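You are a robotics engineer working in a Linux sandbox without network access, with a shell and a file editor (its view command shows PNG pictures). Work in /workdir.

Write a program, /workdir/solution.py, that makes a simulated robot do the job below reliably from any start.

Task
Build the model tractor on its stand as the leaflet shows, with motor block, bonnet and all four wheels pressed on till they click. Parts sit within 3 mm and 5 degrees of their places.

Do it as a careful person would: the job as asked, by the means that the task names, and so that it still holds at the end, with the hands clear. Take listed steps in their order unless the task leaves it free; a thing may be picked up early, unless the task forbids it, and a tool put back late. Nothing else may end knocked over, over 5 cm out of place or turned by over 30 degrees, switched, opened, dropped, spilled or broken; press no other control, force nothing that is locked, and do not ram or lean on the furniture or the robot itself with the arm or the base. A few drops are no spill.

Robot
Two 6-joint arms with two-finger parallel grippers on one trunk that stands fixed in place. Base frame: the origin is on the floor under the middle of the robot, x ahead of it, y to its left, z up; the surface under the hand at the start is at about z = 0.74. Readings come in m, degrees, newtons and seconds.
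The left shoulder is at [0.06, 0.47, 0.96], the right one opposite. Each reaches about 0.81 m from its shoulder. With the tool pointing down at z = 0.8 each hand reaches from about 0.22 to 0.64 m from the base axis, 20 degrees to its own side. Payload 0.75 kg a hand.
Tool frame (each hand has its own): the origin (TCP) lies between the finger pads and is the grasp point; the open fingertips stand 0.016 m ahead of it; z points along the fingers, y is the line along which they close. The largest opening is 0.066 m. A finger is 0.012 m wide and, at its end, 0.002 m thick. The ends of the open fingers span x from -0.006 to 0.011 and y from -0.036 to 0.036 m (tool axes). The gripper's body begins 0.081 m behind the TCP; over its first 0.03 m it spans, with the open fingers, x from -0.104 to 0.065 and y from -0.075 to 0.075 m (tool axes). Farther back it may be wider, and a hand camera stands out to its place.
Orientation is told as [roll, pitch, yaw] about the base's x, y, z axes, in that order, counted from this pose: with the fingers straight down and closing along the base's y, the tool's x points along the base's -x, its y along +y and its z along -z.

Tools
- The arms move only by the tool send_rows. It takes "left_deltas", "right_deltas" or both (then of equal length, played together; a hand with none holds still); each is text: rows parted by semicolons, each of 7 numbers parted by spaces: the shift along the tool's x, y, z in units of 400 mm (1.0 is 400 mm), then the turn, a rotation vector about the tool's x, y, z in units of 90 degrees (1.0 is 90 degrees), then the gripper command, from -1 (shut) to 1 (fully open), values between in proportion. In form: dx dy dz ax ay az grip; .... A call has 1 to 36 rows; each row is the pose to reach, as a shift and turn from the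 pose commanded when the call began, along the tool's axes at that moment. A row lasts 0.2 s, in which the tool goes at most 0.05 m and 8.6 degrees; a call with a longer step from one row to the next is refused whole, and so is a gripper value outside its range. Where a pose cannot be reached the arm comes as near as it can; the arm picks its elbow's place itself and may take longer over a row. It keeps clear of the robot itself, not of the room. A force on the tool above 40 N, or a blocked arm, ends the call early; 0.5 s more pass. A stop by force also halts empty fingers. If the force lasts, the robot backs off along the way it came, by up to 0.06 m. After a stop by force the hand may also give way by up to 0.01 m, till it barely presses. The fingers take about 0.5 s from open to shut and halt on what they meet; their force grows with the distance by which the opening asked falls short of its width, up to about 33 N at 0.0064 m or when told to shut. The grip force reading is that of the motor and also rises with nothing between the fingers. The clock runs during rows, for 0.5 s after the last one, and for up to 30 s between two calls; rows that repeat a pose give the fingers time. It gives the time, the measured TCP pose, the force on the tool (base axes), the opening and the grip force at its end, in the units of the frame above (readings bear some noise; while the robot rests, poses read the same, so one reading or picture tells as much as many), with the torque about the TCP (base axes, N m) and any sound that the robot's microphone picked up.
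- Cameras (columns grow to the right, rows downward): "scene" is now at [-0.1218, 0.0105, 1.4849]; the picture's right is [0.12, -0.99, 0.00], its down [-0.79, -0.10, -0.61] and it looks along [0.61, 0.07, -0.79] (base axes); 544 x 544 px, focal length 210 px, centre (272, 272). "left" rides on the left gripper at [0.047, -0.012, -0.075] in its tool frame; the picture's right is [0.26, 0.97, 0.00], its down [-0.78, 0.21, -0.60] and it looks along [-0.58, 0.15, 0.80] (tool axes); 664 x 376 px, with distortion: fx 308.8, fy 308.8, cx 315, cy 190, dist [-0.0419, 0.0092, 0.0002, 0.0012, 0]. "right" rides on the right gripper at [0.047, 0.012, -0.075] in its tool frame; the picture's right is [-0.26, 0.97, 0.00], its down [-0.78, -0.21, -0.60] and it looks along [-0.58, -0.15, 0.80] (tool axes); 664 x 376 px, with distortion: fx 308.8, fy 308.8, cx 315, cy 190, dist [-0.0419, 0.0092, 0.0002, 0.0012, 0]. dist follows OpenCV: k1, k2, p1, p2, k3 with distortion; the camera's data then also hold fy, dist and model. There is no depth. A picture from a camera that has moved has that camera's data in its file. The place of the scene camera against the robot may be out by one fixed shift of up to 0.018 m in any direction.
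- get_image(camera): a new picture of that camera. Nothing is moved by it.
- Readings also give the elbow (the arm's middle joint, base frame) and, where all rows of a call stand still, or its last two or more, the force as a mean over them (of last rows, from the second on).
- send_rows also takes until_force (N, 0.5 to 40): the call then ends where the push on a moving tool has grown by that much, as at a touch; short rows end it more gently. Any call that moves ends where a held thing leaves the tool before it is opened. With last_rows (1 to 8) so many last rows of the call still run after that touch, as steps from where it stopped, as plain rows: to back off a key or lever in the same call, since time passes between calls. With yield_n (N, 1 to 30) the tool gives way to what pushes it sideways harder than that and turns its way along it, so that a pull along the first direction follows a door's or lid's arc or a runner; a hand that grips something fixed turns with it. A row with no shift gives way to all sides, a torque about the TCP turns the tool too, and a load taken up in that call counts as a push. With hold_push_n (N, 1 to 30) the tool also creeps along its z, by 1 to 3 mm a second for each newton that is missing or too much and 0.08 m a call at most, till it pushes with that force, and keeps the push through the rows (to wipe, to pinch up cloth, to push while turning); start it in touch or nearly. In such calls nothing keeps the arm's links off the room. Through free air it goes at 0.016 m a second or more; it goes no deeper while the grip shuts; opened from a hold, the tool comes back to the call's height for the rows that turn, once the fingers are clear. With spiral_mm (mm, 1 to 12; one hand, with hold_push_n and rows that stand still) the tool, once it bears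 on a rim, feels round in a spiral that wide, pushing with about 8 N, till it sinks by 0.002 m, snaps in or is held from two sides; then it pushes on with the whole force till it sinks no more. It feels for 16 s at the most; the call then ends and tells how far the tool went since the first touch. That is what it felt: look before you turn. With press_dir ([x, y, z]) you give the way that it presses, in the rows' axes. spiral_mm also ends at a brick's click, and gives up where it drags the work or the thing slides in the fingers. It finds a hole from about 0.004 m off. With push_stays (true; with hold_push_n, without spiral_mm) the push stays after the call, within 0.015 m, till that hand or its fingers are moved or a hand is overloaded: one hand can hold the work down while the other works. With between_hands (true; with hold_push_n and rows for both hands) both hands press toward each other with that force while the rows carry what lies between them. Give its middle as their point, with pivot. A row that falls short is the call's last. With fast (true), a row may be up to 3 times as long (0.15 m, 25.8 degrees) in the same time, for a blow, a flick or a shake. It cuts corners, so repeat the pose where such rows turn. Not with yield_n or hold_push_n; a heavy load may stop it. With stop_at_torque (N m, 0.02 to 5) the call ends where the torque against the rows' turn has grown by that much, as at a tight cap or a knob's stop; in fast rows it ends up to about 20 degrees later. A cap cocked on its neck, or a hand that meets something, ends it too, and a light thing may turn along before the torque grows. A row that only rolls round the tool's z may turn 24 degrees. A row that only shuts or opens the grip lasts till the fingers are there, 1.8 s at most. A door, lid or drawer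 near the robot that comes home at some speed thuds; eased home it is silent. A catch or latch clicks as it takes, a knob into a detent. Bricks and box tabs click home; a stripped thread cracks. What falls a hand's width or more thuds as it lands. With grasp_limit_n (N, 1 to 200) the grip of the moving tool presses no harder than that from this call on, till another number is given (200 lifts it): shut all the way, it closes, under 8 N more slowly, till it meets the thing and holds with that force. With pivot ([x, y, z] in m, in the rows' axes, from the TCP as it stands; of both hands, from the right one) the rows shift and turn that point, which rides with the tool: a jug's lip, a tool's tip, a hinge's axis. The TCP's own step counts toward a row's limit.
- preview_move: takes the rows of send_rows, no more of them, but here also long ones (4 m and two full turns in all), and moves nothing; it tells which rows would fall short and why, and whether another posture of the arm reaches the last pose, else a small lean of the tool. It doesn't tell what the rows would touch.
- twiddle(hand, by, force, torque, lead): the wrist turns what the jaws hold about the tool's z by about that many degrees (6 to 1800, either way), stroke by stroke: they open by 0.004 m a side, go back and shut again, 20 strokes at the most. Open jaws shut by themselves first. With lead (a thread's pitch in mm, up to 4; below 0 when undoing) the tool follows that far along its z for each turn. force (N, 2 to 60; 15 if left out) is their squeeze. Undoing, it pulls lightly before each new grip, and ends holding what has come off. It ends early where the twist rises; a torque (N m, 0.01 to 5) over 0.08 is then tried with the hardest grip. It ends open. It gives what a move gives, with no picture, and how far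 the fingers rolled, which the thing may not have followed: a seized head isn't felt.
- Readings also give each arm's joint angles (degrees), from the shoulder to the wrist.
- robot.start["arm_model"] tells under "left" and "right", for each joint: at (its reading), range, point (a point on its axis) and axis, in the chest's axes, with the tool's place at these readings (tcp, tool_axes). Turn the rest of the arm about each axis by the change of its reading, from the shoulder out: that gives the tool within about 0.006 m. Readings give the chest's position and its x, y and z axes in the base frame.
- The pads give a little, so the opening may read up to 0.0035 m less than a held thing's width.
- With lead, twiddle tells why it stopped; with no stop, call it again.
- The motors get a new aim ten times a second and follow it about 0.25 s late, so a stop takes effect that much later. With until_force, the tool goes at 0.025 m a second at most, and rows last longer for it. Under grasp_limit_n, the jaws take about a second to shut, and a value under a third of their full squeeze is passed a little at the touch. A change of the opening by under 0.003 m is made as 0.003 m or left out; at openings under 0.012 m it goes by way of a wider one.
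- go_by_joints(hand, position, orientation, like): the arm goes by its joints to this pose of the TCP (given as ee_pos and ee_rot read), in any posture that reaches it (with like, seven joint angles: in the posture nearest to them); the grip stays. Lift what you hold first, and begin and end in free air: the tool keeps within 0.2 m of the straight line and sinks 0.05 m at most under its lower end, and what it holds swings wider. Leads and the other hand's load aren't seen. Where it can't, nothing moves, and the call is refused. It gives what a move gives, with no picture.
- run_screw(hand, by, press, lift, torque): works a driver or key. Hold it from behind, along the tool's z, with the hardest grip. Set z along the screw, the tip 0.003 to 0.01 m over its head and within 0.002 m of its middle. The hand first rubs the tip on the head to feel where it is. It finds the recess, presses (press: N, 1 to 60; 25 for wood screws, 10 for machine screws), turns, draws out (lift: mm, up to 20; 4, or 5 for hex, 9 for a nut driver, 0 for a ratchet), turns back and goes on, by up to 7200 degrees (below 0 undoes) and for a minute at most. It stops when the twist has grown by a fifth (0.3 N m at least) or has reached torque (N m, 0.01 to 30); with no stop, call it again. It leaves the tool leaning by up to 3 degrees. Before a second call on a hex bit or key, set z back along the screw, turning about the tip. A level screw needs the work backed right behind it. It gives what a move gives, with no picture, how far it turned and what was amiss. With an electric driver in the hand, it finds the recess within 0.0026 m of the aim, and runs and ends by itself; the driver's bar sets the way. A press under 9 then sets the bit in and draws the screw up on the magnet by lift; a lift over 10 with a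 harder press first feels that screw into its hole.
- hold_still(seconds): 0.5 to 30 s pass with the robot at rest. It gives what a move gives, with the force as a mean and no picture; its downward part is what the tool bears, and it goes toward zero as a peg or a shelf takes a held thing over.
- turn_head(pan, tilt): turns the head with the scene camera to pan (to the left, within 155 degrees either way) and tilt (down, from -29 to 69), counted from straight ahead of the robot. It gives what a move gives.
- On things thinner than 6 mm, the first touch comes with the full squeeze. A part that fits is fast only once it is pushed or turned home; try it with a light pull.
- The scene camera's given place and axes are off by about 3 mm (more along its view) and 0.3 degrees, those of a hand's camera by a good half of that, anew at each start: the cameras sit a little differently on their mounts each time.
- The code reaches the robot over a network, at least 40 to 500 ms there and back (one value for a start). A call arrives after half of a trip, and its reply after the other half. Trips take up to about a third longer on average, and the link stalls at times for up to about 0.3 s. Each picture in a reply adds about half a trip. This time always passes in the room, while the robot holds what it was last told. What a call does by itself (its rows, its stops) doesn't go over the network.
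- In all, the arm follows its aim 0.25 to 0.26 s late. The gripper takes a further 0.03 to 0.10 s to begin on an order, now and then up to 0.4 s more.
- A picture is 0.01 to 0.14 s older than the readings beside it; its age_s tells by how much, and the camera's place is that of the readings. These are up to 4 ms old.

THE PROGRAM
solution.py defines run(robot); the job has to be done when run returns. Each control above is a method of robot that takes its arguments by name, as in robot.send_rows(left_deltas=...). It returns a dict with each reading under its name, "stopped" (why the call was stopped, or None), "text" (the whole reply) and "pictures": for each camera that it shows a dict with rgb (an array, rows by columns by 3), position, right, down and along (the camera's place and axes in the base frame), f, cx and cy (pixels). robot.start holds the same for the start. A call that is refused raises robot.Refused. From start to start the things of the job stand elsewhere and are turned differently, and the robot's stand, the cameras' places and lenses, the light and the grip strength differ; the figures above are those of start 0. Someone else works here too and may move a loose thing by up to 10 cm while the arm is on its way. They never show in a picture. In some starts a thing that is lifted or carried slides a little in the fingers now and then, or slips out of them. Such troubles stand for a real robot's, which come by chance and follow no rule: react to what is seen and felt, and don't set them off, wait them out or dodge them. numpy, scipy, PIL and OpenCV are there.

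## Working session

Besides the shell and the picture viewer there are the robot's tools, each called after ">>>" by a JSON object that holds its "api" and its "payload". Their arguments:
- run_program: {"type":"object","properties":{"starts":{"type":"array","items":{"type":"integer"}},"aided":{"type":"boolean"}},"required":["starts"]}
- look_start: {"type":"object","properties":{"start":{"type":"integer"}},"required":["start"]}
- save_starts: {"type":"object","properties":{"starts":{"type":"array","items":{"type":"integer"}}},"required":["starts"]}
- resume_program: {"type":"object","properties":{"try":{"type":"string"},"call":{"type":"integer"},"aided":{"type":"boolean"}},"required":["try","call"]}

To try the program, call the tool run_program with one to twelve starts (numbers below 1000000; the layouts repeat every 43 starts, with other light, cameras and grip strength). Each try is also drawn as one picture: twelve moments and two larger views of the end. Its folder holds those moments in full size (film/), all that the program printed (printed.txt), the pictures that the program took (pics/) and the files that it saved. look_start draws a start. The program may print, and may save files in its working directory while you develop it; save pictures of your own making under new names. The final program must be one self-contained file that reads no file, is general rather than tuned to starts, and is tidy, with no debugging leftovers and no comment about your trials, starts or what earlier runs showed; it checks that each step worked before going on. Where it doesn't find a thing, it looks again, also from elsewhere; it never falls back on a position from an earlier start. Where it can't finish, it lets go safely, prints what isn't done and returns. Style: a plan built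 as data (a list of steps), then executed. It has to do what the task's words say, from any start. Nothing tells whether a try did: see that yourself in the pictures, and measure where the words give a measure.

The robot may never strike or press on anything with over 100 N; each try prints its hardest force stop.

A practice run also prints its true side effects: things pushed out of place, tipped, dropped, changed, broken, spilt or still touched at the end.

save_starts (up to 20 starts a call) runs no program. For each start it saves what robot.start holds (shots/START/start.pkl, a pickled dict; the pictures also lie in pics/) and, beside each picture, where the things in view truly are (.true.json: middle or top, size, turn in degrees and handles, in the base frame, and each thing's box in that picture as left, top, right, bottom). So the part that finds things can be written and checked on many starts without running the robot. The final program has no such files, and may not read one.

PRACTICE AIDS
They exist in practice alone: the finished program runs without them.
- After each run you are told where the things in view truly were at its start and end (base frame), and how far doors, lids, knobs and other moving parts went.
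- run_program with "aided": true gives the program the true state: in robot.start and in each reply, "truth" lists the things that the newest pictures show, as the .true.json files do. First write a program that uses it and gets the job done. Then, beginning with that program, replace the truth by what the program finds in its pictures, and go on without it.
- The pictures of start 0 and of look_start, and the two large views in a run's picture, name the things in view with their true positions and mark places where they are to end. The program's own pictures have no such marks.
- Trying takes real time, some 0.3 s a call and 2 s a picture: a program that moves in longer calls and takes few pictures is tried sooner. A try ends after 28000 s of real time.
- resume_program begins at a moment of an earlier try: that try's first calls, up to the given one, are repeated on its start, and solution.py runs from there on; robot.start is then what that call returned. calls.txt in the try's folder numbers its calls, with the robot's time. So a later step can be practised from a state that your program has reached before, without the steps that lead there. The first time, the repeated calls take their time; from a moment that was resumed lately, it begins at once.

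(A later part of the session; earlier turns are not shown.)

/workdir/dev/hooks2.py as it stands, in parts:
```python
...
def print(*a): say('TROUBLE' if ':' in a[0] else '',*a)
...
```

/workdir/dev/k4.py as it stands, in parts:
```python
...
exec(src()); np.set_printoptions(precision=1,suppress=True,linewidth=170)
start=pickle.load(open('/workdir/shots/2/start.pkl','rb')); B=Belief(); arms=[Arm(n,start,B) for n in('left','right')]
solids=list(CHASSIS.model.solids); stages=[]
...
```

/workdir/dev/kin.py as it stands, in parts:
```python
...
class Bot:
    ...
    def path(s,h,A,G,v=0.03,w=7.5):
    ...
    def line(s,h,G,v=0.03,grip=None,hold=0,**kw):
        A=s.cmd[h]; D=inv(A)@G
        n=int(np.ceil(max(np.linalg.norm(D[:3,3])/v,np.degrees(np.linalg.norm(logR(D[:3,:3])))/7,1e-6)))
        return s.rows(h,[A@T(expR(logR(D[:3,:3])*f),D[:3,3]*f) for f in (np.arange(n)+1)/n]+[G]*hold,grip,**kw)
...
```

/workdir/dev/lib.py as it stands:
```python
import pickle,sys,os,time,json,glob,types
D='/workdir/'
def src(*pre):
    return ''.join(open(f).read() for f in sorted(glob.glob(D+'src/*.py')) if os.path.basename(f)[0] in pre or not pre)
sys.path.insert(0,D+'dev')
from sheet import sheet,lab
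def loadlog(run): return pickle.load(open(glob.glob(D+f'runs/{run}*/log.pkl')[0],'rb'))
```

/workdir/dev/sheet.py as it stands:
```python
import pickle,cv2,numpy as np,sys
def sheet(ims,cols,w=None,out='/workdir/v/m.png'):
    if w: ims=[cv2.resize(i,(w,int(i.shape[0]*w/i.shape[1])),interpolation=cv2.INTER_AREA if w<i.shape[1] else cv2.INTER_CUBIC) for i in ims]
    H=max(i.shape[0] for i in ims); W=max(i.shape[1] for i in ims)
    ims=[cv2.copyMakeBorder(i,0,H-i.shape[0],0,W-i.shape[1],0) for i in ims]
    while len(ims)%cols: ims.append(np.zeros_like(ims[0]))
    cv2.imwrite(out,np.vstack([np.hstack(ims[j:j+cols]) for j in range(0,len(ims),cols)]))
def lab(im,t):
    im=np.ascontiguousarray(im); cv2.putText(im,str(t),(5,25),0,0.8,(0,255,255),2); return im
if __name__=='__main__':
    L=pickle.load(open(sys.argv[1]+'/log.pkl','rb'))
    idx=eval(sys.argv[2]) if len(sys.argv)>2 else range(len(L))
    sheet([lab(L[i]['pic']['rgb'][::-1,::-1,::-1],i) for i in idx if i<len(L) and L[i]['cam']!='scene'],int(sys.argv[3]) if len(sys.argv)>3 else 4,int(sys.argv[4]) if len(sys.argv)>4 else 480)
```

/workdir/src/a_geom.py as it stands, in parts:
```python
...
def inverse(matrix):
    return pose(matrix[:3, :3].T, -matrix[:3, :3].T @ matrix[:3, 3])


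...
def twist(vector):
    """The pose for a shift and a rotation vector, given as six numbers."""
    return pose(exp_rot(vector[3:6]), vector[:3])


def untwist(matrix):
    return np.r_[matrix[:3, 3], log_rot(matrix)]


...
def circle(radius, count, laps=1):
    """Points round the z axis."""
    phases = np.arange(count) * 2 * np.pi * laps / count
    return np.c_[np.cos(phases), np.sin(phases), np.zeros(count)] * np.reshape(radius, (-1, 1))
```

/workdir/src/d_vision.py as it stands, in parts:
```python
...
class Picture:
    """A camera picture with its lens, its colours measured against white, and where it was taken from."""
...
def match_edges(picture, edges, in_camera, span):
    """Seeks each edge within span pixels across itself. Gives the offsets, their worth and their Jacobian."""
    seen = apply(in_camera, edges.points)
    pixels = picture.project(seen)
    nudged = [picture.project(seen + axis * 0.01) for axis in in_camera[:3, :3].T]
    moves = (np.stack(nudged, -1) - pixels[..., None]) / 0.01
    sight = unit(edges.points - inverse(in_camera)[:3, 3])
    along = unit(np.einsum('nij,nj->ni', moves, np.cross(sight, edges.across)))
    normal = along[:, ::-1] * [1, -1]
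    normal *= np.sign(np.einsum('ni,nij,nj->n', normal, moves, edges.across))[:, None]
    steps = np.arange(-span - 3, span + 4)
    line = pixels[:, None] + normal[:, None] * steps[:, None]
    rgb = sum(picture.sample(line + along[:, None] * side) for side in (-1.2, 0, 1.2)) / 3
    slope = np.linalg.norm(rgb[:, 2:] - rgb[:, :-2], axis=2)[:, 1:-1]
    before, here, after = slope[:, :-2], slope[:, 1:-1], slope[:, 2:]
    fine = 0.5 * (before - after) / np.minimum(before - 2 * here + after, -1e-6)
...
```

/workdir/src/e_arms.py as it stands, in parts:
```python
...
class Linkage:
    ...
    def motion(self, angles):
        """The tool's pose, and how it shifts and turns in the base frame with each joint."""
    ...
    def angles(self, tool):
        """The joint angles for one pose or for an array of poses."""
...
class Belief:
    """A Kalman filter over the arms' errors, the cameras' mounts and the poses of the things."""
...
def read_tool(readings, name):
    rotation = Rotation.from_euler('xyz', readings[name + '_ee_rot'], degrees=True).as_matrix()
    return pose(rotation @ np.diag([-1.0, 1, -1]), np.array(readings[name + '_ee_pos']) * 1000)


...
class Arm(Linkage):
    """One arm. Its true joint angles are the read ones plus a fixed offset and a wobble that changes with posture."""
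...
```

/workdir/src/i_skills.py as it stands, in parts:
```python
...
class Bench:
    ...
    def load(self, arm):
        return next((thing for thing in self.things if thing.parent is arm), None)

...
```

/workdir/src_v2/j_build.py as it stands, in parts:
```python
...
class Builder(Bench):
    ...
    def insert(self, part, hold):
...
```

View /workdir/runs/013_start2/film.png

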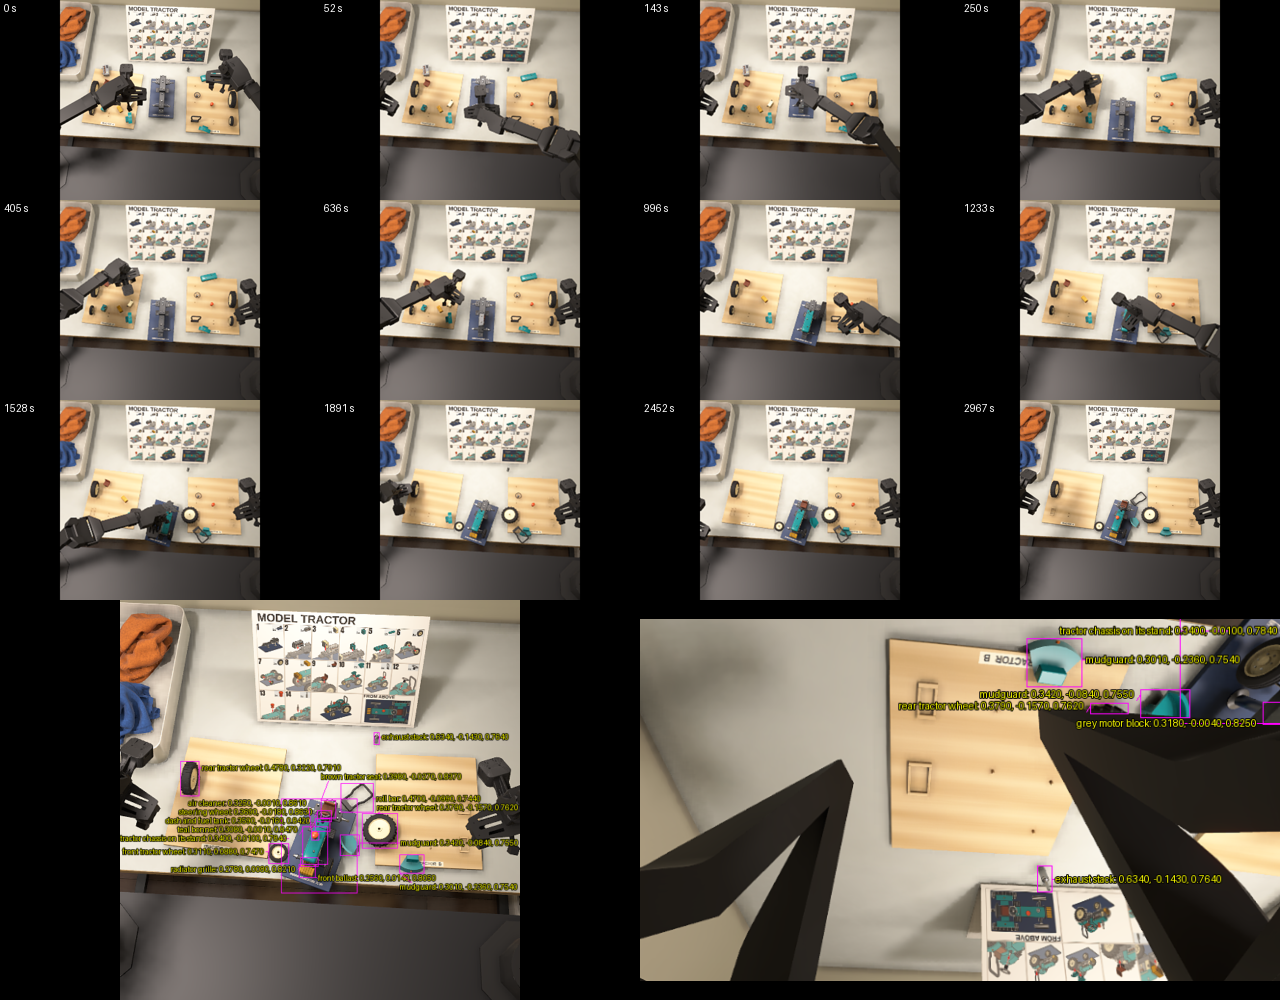

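```bash
cd /workdir && cat > dev/m9.py <<'E'
import sys; sys.path.insert(0,'/workdir/dev')
from lib import *
exec(src()); np.set_printoptions(precision=1,suppress=True,linewidth=170)
def moves(run):
    """yields call no, arm, commanded joints rows, read before, read after, reply"""
    s=int(run.split('start')[1]); L=loadlog(run); start=pickle.load(open(f'/workdir/shots/{s%43}/start.pkl','rb')); B=Belief()
    arms={n:Arm(n,start,B) for n in('left','right')}; aim={n:a.aim for n,a in arms.items()}; read={n:a.read for n,a in arms.items()}; ok={n:True for n in arms}
    for i,(name,kw,rep) in enumerate(L['calls'],1):
        if name=='get_image': continue
        for n,a in arms.items():
            now=a.angles(read_tool(rep,n))
            if name=='go_by_joints' and kw['hand']==n:
                aim[n]=read_tool({n+'_ee_pos':kw['position'],n+'_ee_rot':kw['orientation']},n); ok[n]=True
            elif n+'_deltas' in kw:
                rows=np.array([r.split() for r in kw[n+'_deltas'].split(';')],float)
                aims=[aim[n]]+[aim[n]@twist(r[:6]*([400]*3+[np.pi/2]*3)) for r in rows]
                if rep['stopped'] or 'out of reach' in rep['text']: ok[n]=False
                yield i,a,a.angles(np.array(aims)),read[n],now,rep,ok[n]
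                aim[n]=aims[-1] if ok[n] else read_tool(rep,n)
            read[n]=now
if __name__=='__main__':
    data=[(run,i,a.name,q,r0,r1,rep[a.name+'_finger_gap']) for run in sys.argv[1:] for i,a,q,r0,r1,rep,ok in moves(run) if ok]
    pickle.dump(data,open('/tmp/moves.pkl','wb')); print(len(data))
E
export OMP_NUM_THREADS=1; python3 dev/m9.py 013_start2 013_start3 013_start4 013_start9
cat > /tmp/an.py <<'E'
import pickle,numpy as np,cv2
d=pickle.load(open('/tmp/moves.pkl','rb'))
im=np.full((900,1500,3),255,np.uint8)
for run,i,n,q,r0,r1,gap in d:
    if abs(q[-1]-q[0]).max()<.15: continue
    lag=np.degrees(q[-1]-r1)
    for j in range(6):
        x=np.degrees(q[:,j]); dd=np.diff(x); nz=np.flatnonzero(abs(dd)>1e-3)
        if not len(nz): continue
        s=np.sign(dd[nz[-1]]); k=nz[-1]
        while k>0 and dd[k-1]*s>-1e-3: k-=1
        last=x[-1]-x[k]
        u=int((j%3)*500+250+np.sign(last)*np.sqrt(min(abs(last),60))*30); v=int((j//3)*450+225-lag[j]*70)
        cv2.circle(im,(u,v),2,{'2':(0,0,255),'3':(0,160,0),'4':(255,0,0),'9':(0,0,0)}[run[-1]],-1 if n=='left' else 1)
for j in range(6):
    x0,y0=(j%3)*500+250,(j//3)*450+225
    for k in range(-3,4): cv2.line(im,(x0-240,y0+70*k),(x0+240,y0+70*k),(200,200,200) if k else (100,100,100))
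    for k in (0,1,4,16,-1,-4,-16): u=int(x0+np.sign(k)*np.sqrt(abs(k))*30); cv2.line(im,(u,y0-215),(u,y0+215),(200,200,200))
cv2.imwrite('/workdir/v/m.png',im)
E
python3 /tmp/an.py
```

```text
2825
```

View /workdir/v/m.png

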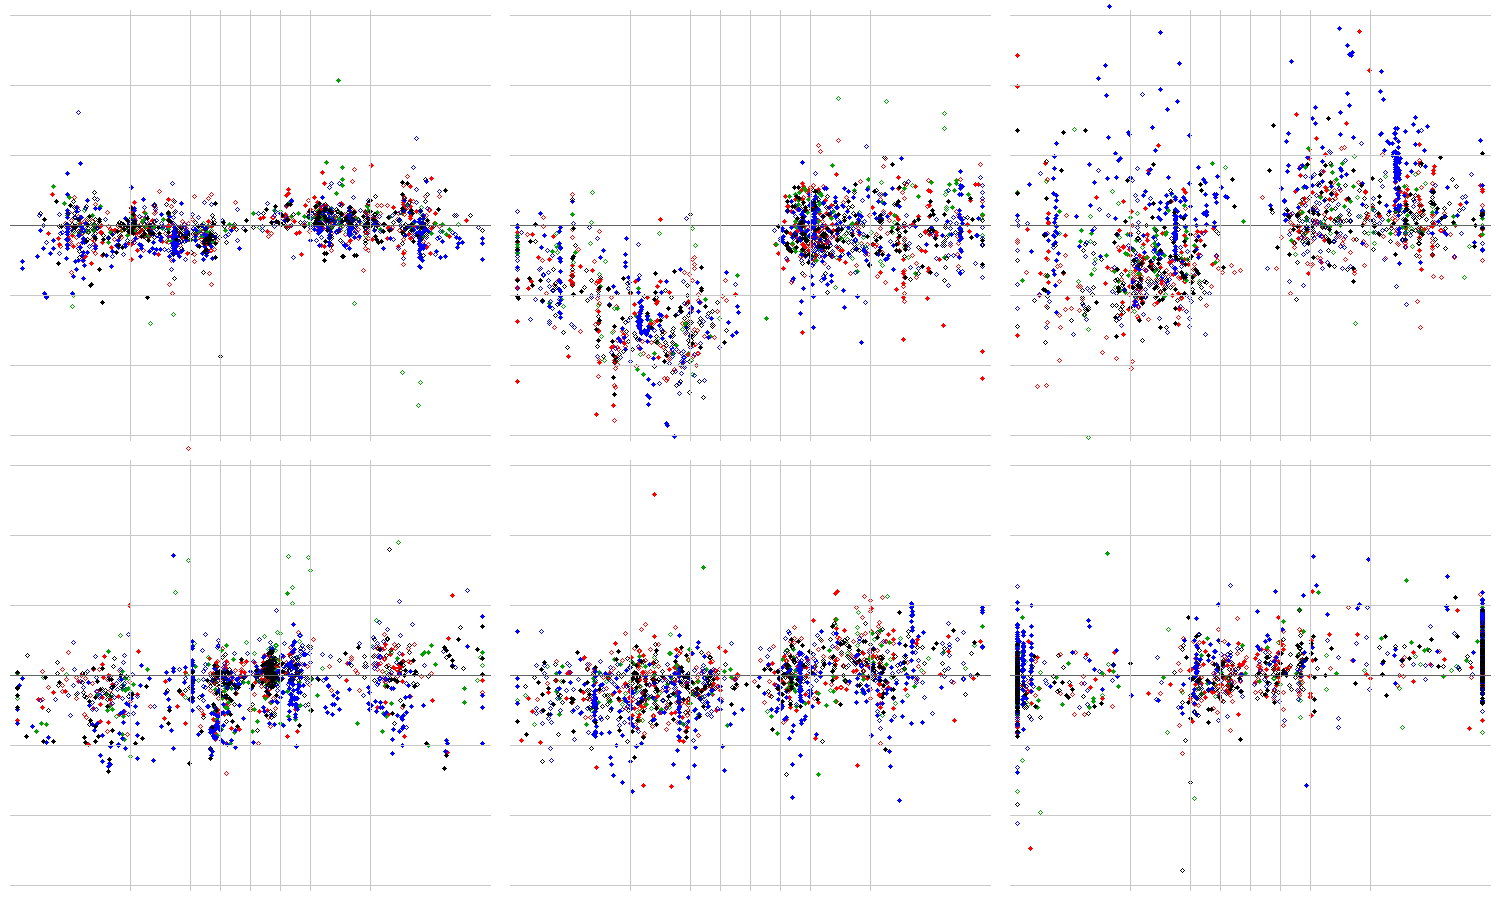

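```bash
cd /workdir && export OMP_NUM_THREADS=1; cat > /tmp/an2.py <<'E'
import sys; sys.path.insert(0,'/workdir/dev')
from lib import *
exec(src('a','b','c','d','e')); np.set_printoptions(precision=2,suppress=True,linewidth=170)
d=pickle.load(open('/tmp/moves.pkl','rb'))
start=pickle.load(open('/workdir/shots/2/start.pkl','rb')); A=Arm('left',start,Belief())
R=[];  groups=sorted({(r,n) for r,i,n,*_ in d})
for run,i,n,q,r0,r1,gap in d:
    if abs(q[-1]-q[0]).max()<.15: continue
    lag=np.degrees(q[-1]-r1); S=np.zeros(6); V=np.zeros(6); Lst=np.zeros(6)
    for j in range(6):
        x=np.degrees(q[:,j]); dd=np.diff(x); nz=np.flatnonzero(abs(dd)>1e-3)
        if not len(nz): continue
        s=np.sign(dd[nz[-1]]); k=nz[-1]
        while k>0 and dd[k-1]*s>-1e-3: k-=1
        S[j]=s; V[j]=dd[nz[-1]]; Lst[j]=x[-1]-x[k]
    tool,J=A.motion(r1); w=tool[:3,3]-A.hand*tool[:3,2]
    gw=J[2]-np.cross(J[3:].T,tool[:3,2]*A.hand)[:,2]; gw[3:]=0; gh=np.cross(J[3:].T,tool[:3,2]*A.hand)[:,2]; gx=np.cross(J[3:].T,tool[:3,0]*100)[:,2]
    R.append((groups.index((run,n)),lag,S,V,Lst,gw/500,gh/200,gx/100,r1,J,np.cos(r1[1])))
g,lag,S,V,Lst,gw,gh,gx,r1,J,c1=map(np.array,zip(*R))
G=np.eye(len(groups))[g]
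def fit(F,y,m):
    w=m.astype(float)
    for _ in range(6):
        c=np.linalg.lstsq(F*w[:,None],y*w,rcond=None)[0]; r=y-F@c; w=m/np.sqrt(1+(r/.3)**2)
    return c,r
res={}
for j in range(6):
    m=abs(Lst[:,j])>(2.5 if j in(1,2) else .7); one=np.ones(len(m)); s=S[:,j]; print('joint',j,m.sum())
    for name,cols in (('sign',[one,s]),('speed',[one,s,V[:,j]]),('grav',[one,s,V[:,j],gw[:,j],gh[:,j],gx[:,j],s*abs(gw[:,j])]),('angle',[one,s,V[:,j],gw[:,j],gh[:,j],gx[:,j],s*abs(gw[:,j]),r1[:,j],c1]),('group',[s,V[:,j],gw[:,j],gh[:,j],gx[:,j],s*abs(gw[:,j]),*G.T]),('group2',[V[:,j],gw[:,j],gh[:,j],gx[:,j],*G.T,*(G.T*s)])):
        c,r=fit(np.array(cols).T,lag[:,j],m); print('  ',name,'%.2f'%(1.48*np.median(abs(r[m]))),c); res.setdefault(name,np.zeros(lag.shape))[:,j]=r
for name,r in res.items():
    e=np.einsum('nij,nj->ni',J[:,:3],np.radians(r)); print(name,1.48*np.median(abs(e),0),np.percentile(np.linalg.norm(e,axis=1),[90,97]))
E
python3 /tmp/an2.py
```

```text
joint 0 1368
   sign 0.18 [-0.03  0.07]
   speed 0.17 [-0.03  0.12 -0.03]
   grav 0.17 [-0.03  0.12 -0.03  0.    0.    0.    0.  ]
   angle 0.17 [-0.02  0.12 -0.03  0.    0.    0.    0.   -0.04 -0.03]
   group 0.16 [ 0.12 -0.03  0.   -0.    0.    0.   -0.01 -0.01  0.04 -0.02 -0.15  0.   -0.02  0.  ]
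   group2 0.16 [-0.03  0.    0.    0.   -0.   -0.01  0.04 -0.02 -0.15  0.   -0.02  0.    0.16  0.12  0.12  0.11  0.12  0.1   0.13  0.1 ]
joint 1 1298
   sign 0.47 [-0.68  0.61]
   speed 0.46 [-0.68  0.72 -0.05]
   grav 0.37 [ 0.18 -0.04 -0.    1.25 -0.4   0.07  0.95]
   angle 0.36 [-1.5   0.02  0.    0.03 -0.37 -0.    0.88 -0.72 -0.05]
   group 0.30 [-0.01  0.    1.32 -0.15  0.06  0.88  0.26  0.16  0.67  0.51  0.4   0.18  0.28  0.17]
   group2 0.36 [-0.02  1.32 -0.01  0.09  0.35  0.17  0.74  0.58  0.44  0.24  0.38  0.23  0.8   0.75  0.83  0.76  0.75  0.73  0.77  0.77]
joint 2 1315
   sign 0.52 [-0.2   0.35]
   speed 0.51 [-0.2   0.32  0.01]
   grav 0.48 [-0.9   0.79  0.03 -1.36 -0.72 -0.13 -0.97]
   angle 0.46 [ 2.14  0.61  0.03  1.62 -0.56 -0.06 -0.63 -0.81 -0.56]
   group 0.40 [ 0.41  0.01 -0.55 -0.16 -0.13 -0.1  -0.3  -0.65 -0.38 -0.54  0.14 -0.59 -0.49 -0.61]
   group2 0.40 [ 0.01 -0.47 -0.15 -0.12 -0.26 -0.61 -0.34 -0.43  0.18 -0.55 -0.45 -0.59  0.37  0.36  0.28  0.25  0.36  0.34  0.36  0.44]
joint 3 960
   sign 0.35 [-0.09  0.13]
   speed 0.35 [-0.09  0.09  0.04]
   grav 0.31 [-0.09  0.08  0.02  0.    0.5   0.    0.  ]
   angle 0.31 [-0.07  0.08  0.02 -0.    0.5   0.   -0.   -0.   -0.03]
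   group 0.31 [ 0.09  0.03  0.    0.17  0.03 -0.   -0.18  0.   -0.27  0.12 -0.37  0.02 -0.12 -0.02]
   group2 0.30 [ 0.03  0.    0.19  0.04 -0.17  0.   -0.29  0.12 -0.36  0.02 -0.12 -0.02  0.13  0.09 -0.02  0.14  0.07  0.09  0.13  0.1 ]
joint 4 1363
   sign 0.34 [-0.07  0.16]
   speed 0.33 [-0.05  0.09  0.04]
   grav 0.33 [-0.07  0.1   0.03 -0.    0.17  0.07  0.  ]
   angle 0.33 [ 0.14  0.1   0.03 -0.    0.17  0.03  0.   -0.06 -0.27]
   group 0.32 [ 0.11  0.03  0.    0.1   0.06  0.   -0.11  0.02 -0.03 -0.05 -0.22 -0.08 -0.07 -0.  ]
   group2 0.31 [ 0.03  0.    0.09  0.05 -0.1   0.02 -0.02 -0.01 -0.22 -0.08 -0.07 -0.    0.06  0.13  0.02  0.21  0.12  0.13  0.09  0.12]
joint 5 1267
   sign 0.33 [0.08 0.15]
   speed 0.31 [0.08 0.08 0.01]
   grav 0.31 [ 0.08  0.08  0.01  0.    0.   -0.01  0.  ]
   angle 0.32 [ 0.06  0.07  0.01 -0.    0.   -0.07  0.    0.02  0.03]
   group 0.28 [ 0.09  0.01  0.    0.    0.09 -0.    0.06 -0.02  0.17 -0.07  0.31 -0.01  0.02  0.03]
   group2 0.28 [ 0.01  0.    0.    0.11  0.06 -0.02  0.18 -0.07  0.31 -0.01  0.02  0.03  0.12  0.09  0.12  0.1   0.08  0.06  0.09  0.11]
sign [2.14 2.26 4.98] [7.36 9.48]
speed [2.23 2.25 4.72] [7.63 9.86]
grav [2.06 2.13 4.35] [7.54 9.49]
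angle [2.02 2.07 4.23] [7.41 9.58]
group [1.63 1.64 2.3 ] [7.   9.27]
group2 [1.69 1.63 2.48] [ 7.   10.03]
```

```bash
cd /workdir && export OMP_NUM_THREADS=1; cat >> /tmp/an2.py <<'E'
r=res['group']; im=np.full((900,1800,3),255,np.uint8)
for j in range(6):
    print(j,[round(np.corrcoef(r[k:,j].clip(-1,1),r[:-k,j].clip(-1,1))[0,1],2) for k in(1,2,3,5,10,20)])
    for row,gi in enumerate((4,5,6)):
        m=g==gi; a=r1[m,j]; lo,hi=np.percentile(a,[2,98])
        for x,y,s in zip(a,r[m,j],S[m,j]): cv2.circle(im,(int(j*300+10+(x-lo)/(hi-lo)*280),int(row*300+150-y*110)),2,(0,0,255) if s>0 else (255,0,0),-1)
        cv2.putText(im,'%.0f..%.0f'%tuple(np.degrees([lo,hi])),(j*300+10,row*300+15),0,.5,(0,0,0)); cv2.rectangle(im,(j*300,row*300),(j*300+300,row*300+300),(0,0,0))
cv2.imwrite('/workdir/v/m.png',cv2.resize(im,None,fx=.8,fy=.8,interpolation=cv2.INTER_AREA))
E
python3 /tmp/an2.py | tail -6
```

```text
0 [np.float64(0.15), np.float64(0.11), np.float64(0.04), np.float64(-0.0), np.float64(0.08), np.float64(0.02)]
1 [np.float64(0.47), np.float64(0.38), np.float64(0.34), np.float64(0.33), np.float64(0.32), np.float64(0.28)]
2 [np.float64(0.32), np.float64(0.22), np.float64(0.19), np.float64(0.2), np.float64(0.12), np.float64(0.07)]
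3 [np.float64(0.37), np.float64(0.27), np.float64(0.15), np.float64(0.09), np.float64(0.12), np.float64(0.01)]
4 [np.float64(0.13), np.float64(0.1), np.float64(0.04), np.float64(0.09), np.float64(0.05), np.float64(0.05)]
5 [np.float64(0.17), np.float64(0.1), np.float64(0.06), np.float64(0.02), np.float64(0.12), np.float64(0.04)]
```

View /workdir/v/m.png

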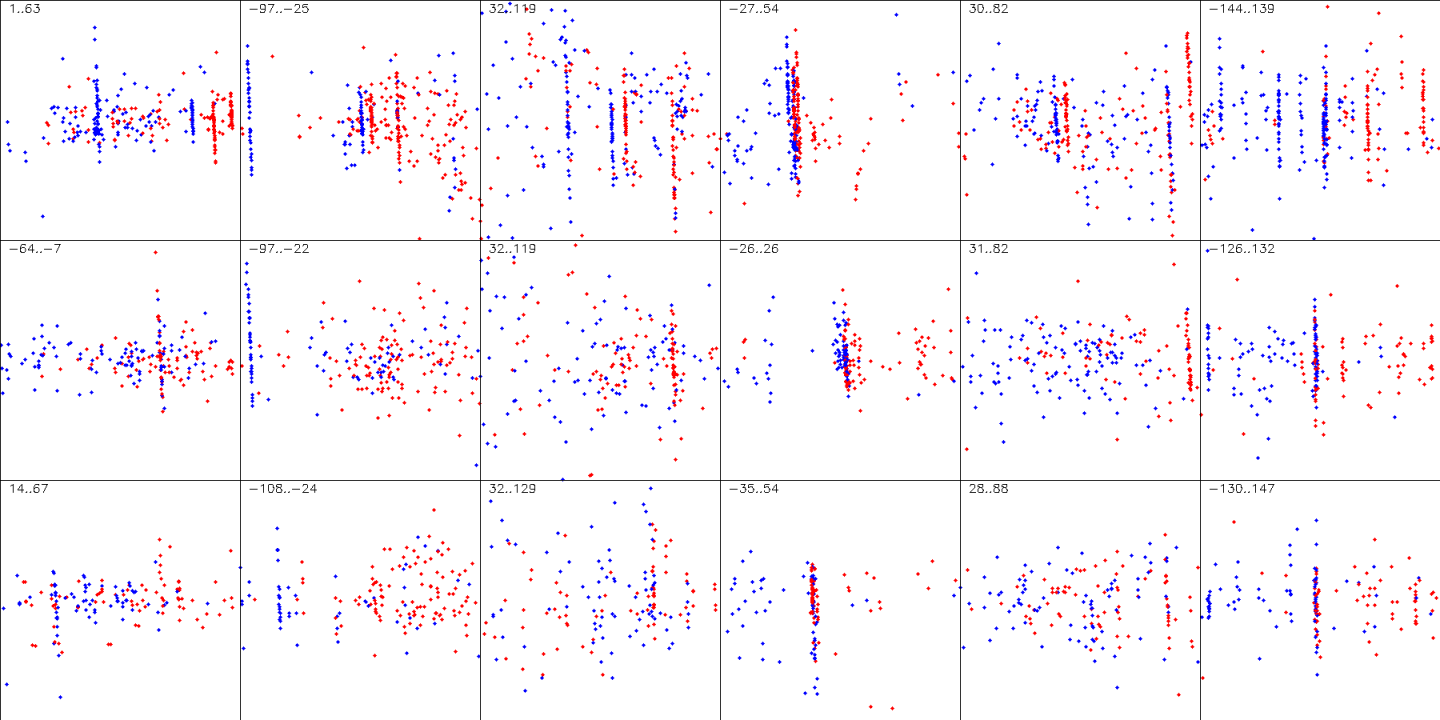

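```bash
cd /workdir && export OMP_NUM_THREADS=1; cat > /tmp/an3.py <<'E'
import sys; sys.path.insert(0,'/workdir/dev')
from lib import *
exec(src('a','b','c','d','e')); np.set_printoptions(precision=2,suppress=True,linewidth=170)
for run in('013_start2','013_start4'):
    L=loadlog(run); E=[]
    for p in L['pics']:
        P=Picture(dict(p['pic'],rgb=np.zeros((2,2,3)))); rep=[c[2] for c in L['calls'][:p['call']] if c[0]!='get_image'][-1]
        E.append((p['cam'],untwist(inverse(read_tool(rep,p['cam']))@P.read_pose),p['pic'].get('age_s')))
    for n in('left','right'):
        e=np.array([x[1] for x in E if x[0]==n]); e-=np.median(e,0); e[:,3:]*=57.3; print(run,n,e.std(0),abs(e).max(0))
    # repeated park arrivals
    C=[(i,c) for i,c in enumerate(L['calls'],1) if c[0]!='get_image']; k=0
    for (i,c),(i2,c2) in zip(C,C[1:]):
        if 'left_deltas' in c[1] and 'right_deltas' in c2[1] and abs(c[2]['left_ee_pos'][2]-1.02)<.03 and k<9:
            k+=1; print(i,np.array(c[2]['left_ee_pos'])*1000,c[2]['left_ee_rot'],np.array(c2[2]['left_ee_pos'])*1000,c2[2]['left_ee_rot'],c[2]['left_joint angles'],c[1]['left_deltas'].count(';')+1)
E
python3 /tmp/an3.py
```

```text
013_start2 left [0.38 0.34 0.18 0.04 0.04 0.03] [1.04 1.53 0.5  0.12 0.13 0.09]
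013_start2 right [0.27 0.26 0.16 0.04 0.04 0.03] [0.98 0.74 0.59 0.15 0.11 0.09]
14 [ 289.6  357.5 1021.4] [-2.3, 0.9, -23.0] [ 289.3  357.7 1021.3] [-2.3, 1.0, -23.0] [24.3, -18.5, 0.0, 116.6, 2.3, 82.8, 1.0] 16
56 [ 289.   361.3 1021.3] [-2.4, 1.0, -22.2] [ 289.4  361.2 1022.4] [-2.4, 0.8, -22.2] [23.5, -18.8, 0.0, 116.9, 2.4, 82.9, 1.0] 8
75 [ 293.5  359.2 1019.3] [-2.3, 1.0, -22.5] [ 293.3  359.3 1019.2] [-2.3, 1.1, -22.5] [23.6, -17.8, 0.0, 116.4, 2.3, 82.4, 0.8] 15
184 [ 290.   363.6 1020. ] [-2.6, 1.1, -21.7] [ 290.5  363.4 1020.9] [-2.6, 0.9, -21.7] [22.7, -18.7, 0.0, 117.1, 2.7, 82.7, 0.7] 28
288 [ 289.8  360.4 1021. ] [-2.4, 1.0, -22.6] [ 289.3  360.6 1020.7] [-2.4, 1.1, -22.6] [23.7, -18.5, 0.0, 116.7, 2.4, 82.8, 0.7] 26
353 [ 291.5  360.1 1022. ] [-2.4, 0.7, -22.6] [ 291.2  360.3 1021.8] [-2.4, 0.8, -22.3] [23.5, -18.5, 0.0, 116.5, 2.5, 82.7, 0.5] 16
393 [ 293.8  357.3 1023.3] [-2.6, 0.7, -22.4] [ 293.4  357.5 1023.1] [-2.6, 0.7, -22.4] [23.7, -17.9, 0.0, 115.7, 2.6, 82.8, 0.9] 16
498 [ 292.1  357.7 1023.1] [-2.4, 0.7, -22.4] [ 291.9  357.9 1022.9] [-2.4, 0.7, -22.4] [23.9, -18.3, 0.0, 116.1, 2.5, 82.8, 1.1] 22
547 [ 289.2  362.5 1018.8] [-1.9, 2.0, -22.0] [ 289.4  362.5 1019.2] [-1.9, 2.0, -22.0] [23.6, -18.1, 0.0, 116.8, 1.9, 83.4, 1.3] 19
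013_start4 left [0.36 0.37 0.22 0.06 0.06 0.04] [0.94 1.29 1.89 0.23 0.22 0.09]
013_start4 right [0.26 0.3  0.19 0.06 0.06 0.04] [0.65 0.67 1.07 0.16 0.14 0.09]
14 [ 299.6  370.1 1022.4] [2.8, -0.4, -20.4] [ 299.2  370.2 1022.2] [2.8, -0.3, -20.4] [24.8, -18.4, 0.0, 116.4, -2.9, 81.9, 4.8] 15
75 [ 301.7  365.2 1024.5] [2.9, -0.9, -21.0] [ 300.9  365.7 1024.1] [2.9, -0.8, -20.9] [25.7, -18.1, 0.0, 115.7, -3.0, 81.8, 5.1] 13
264 [ 298.2  365.5 1023. ] [2.7, -0.3, -20.7] [ 297.8  365.7 1022.7] [2.7, -0.3, -20.7] [25.8, -18.2, 0.0, 116.1, -2.8, 82.1, 5.4] 15
277 [ 299.4  369.3 1024.7] [2.7, -0.3, -20.9] [ 298.9  369.8 1024.5] [2.7, -0.2, -20.9] [24.8, -18.4, 0.0, 115.9, -2.7, 82.4, 4.3] 13
289 [ 298.4  365.1 1025.9] [2.8, -0.5, -21.0] [ 297.6  365.8 1025.3] [2.9, -0.4, -21.0] [25.9, -18.4, 0.0, 115.7, -2.9, 82.5, 5.3] 14
301 [ 300.6  365.2 1022.7] [3.1, -0.5, -21.0] [ 300.   365.7 1022.3] [3.1, -0.4, -21.1] [25.9, -17.9, 0.0, 115.9, -3.2, 81.8, 5.3] 13
333 [ 301.1  364.6 1022.7] [2.6, -0.1, -21.6] [ 300.   365.1 1022.8] [2.7, -0.2, -21.2] [25.6, -17.6, 0.0, 115.6, -2.7, 82.1, 4.3] 18
351 [ 305.   363.4 1022.5] [3.1, -0.5, -21.1] [ 304.8  363.5 1022.4] [3.1, -0.4, -21.1] [25.9, -17.0, 0.0, 115.1, -3.2, 81.7, 5.3] 14
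386 [ 301.6  365.  1023.1] [3.2, -0.8, -21.4] [ 301.4  365.1 1023. ] [3.2, -0.7, -21.4] [25.9, -17.9, 0.0, 115.8, -3.2, 81.6, 5.0] 14
```

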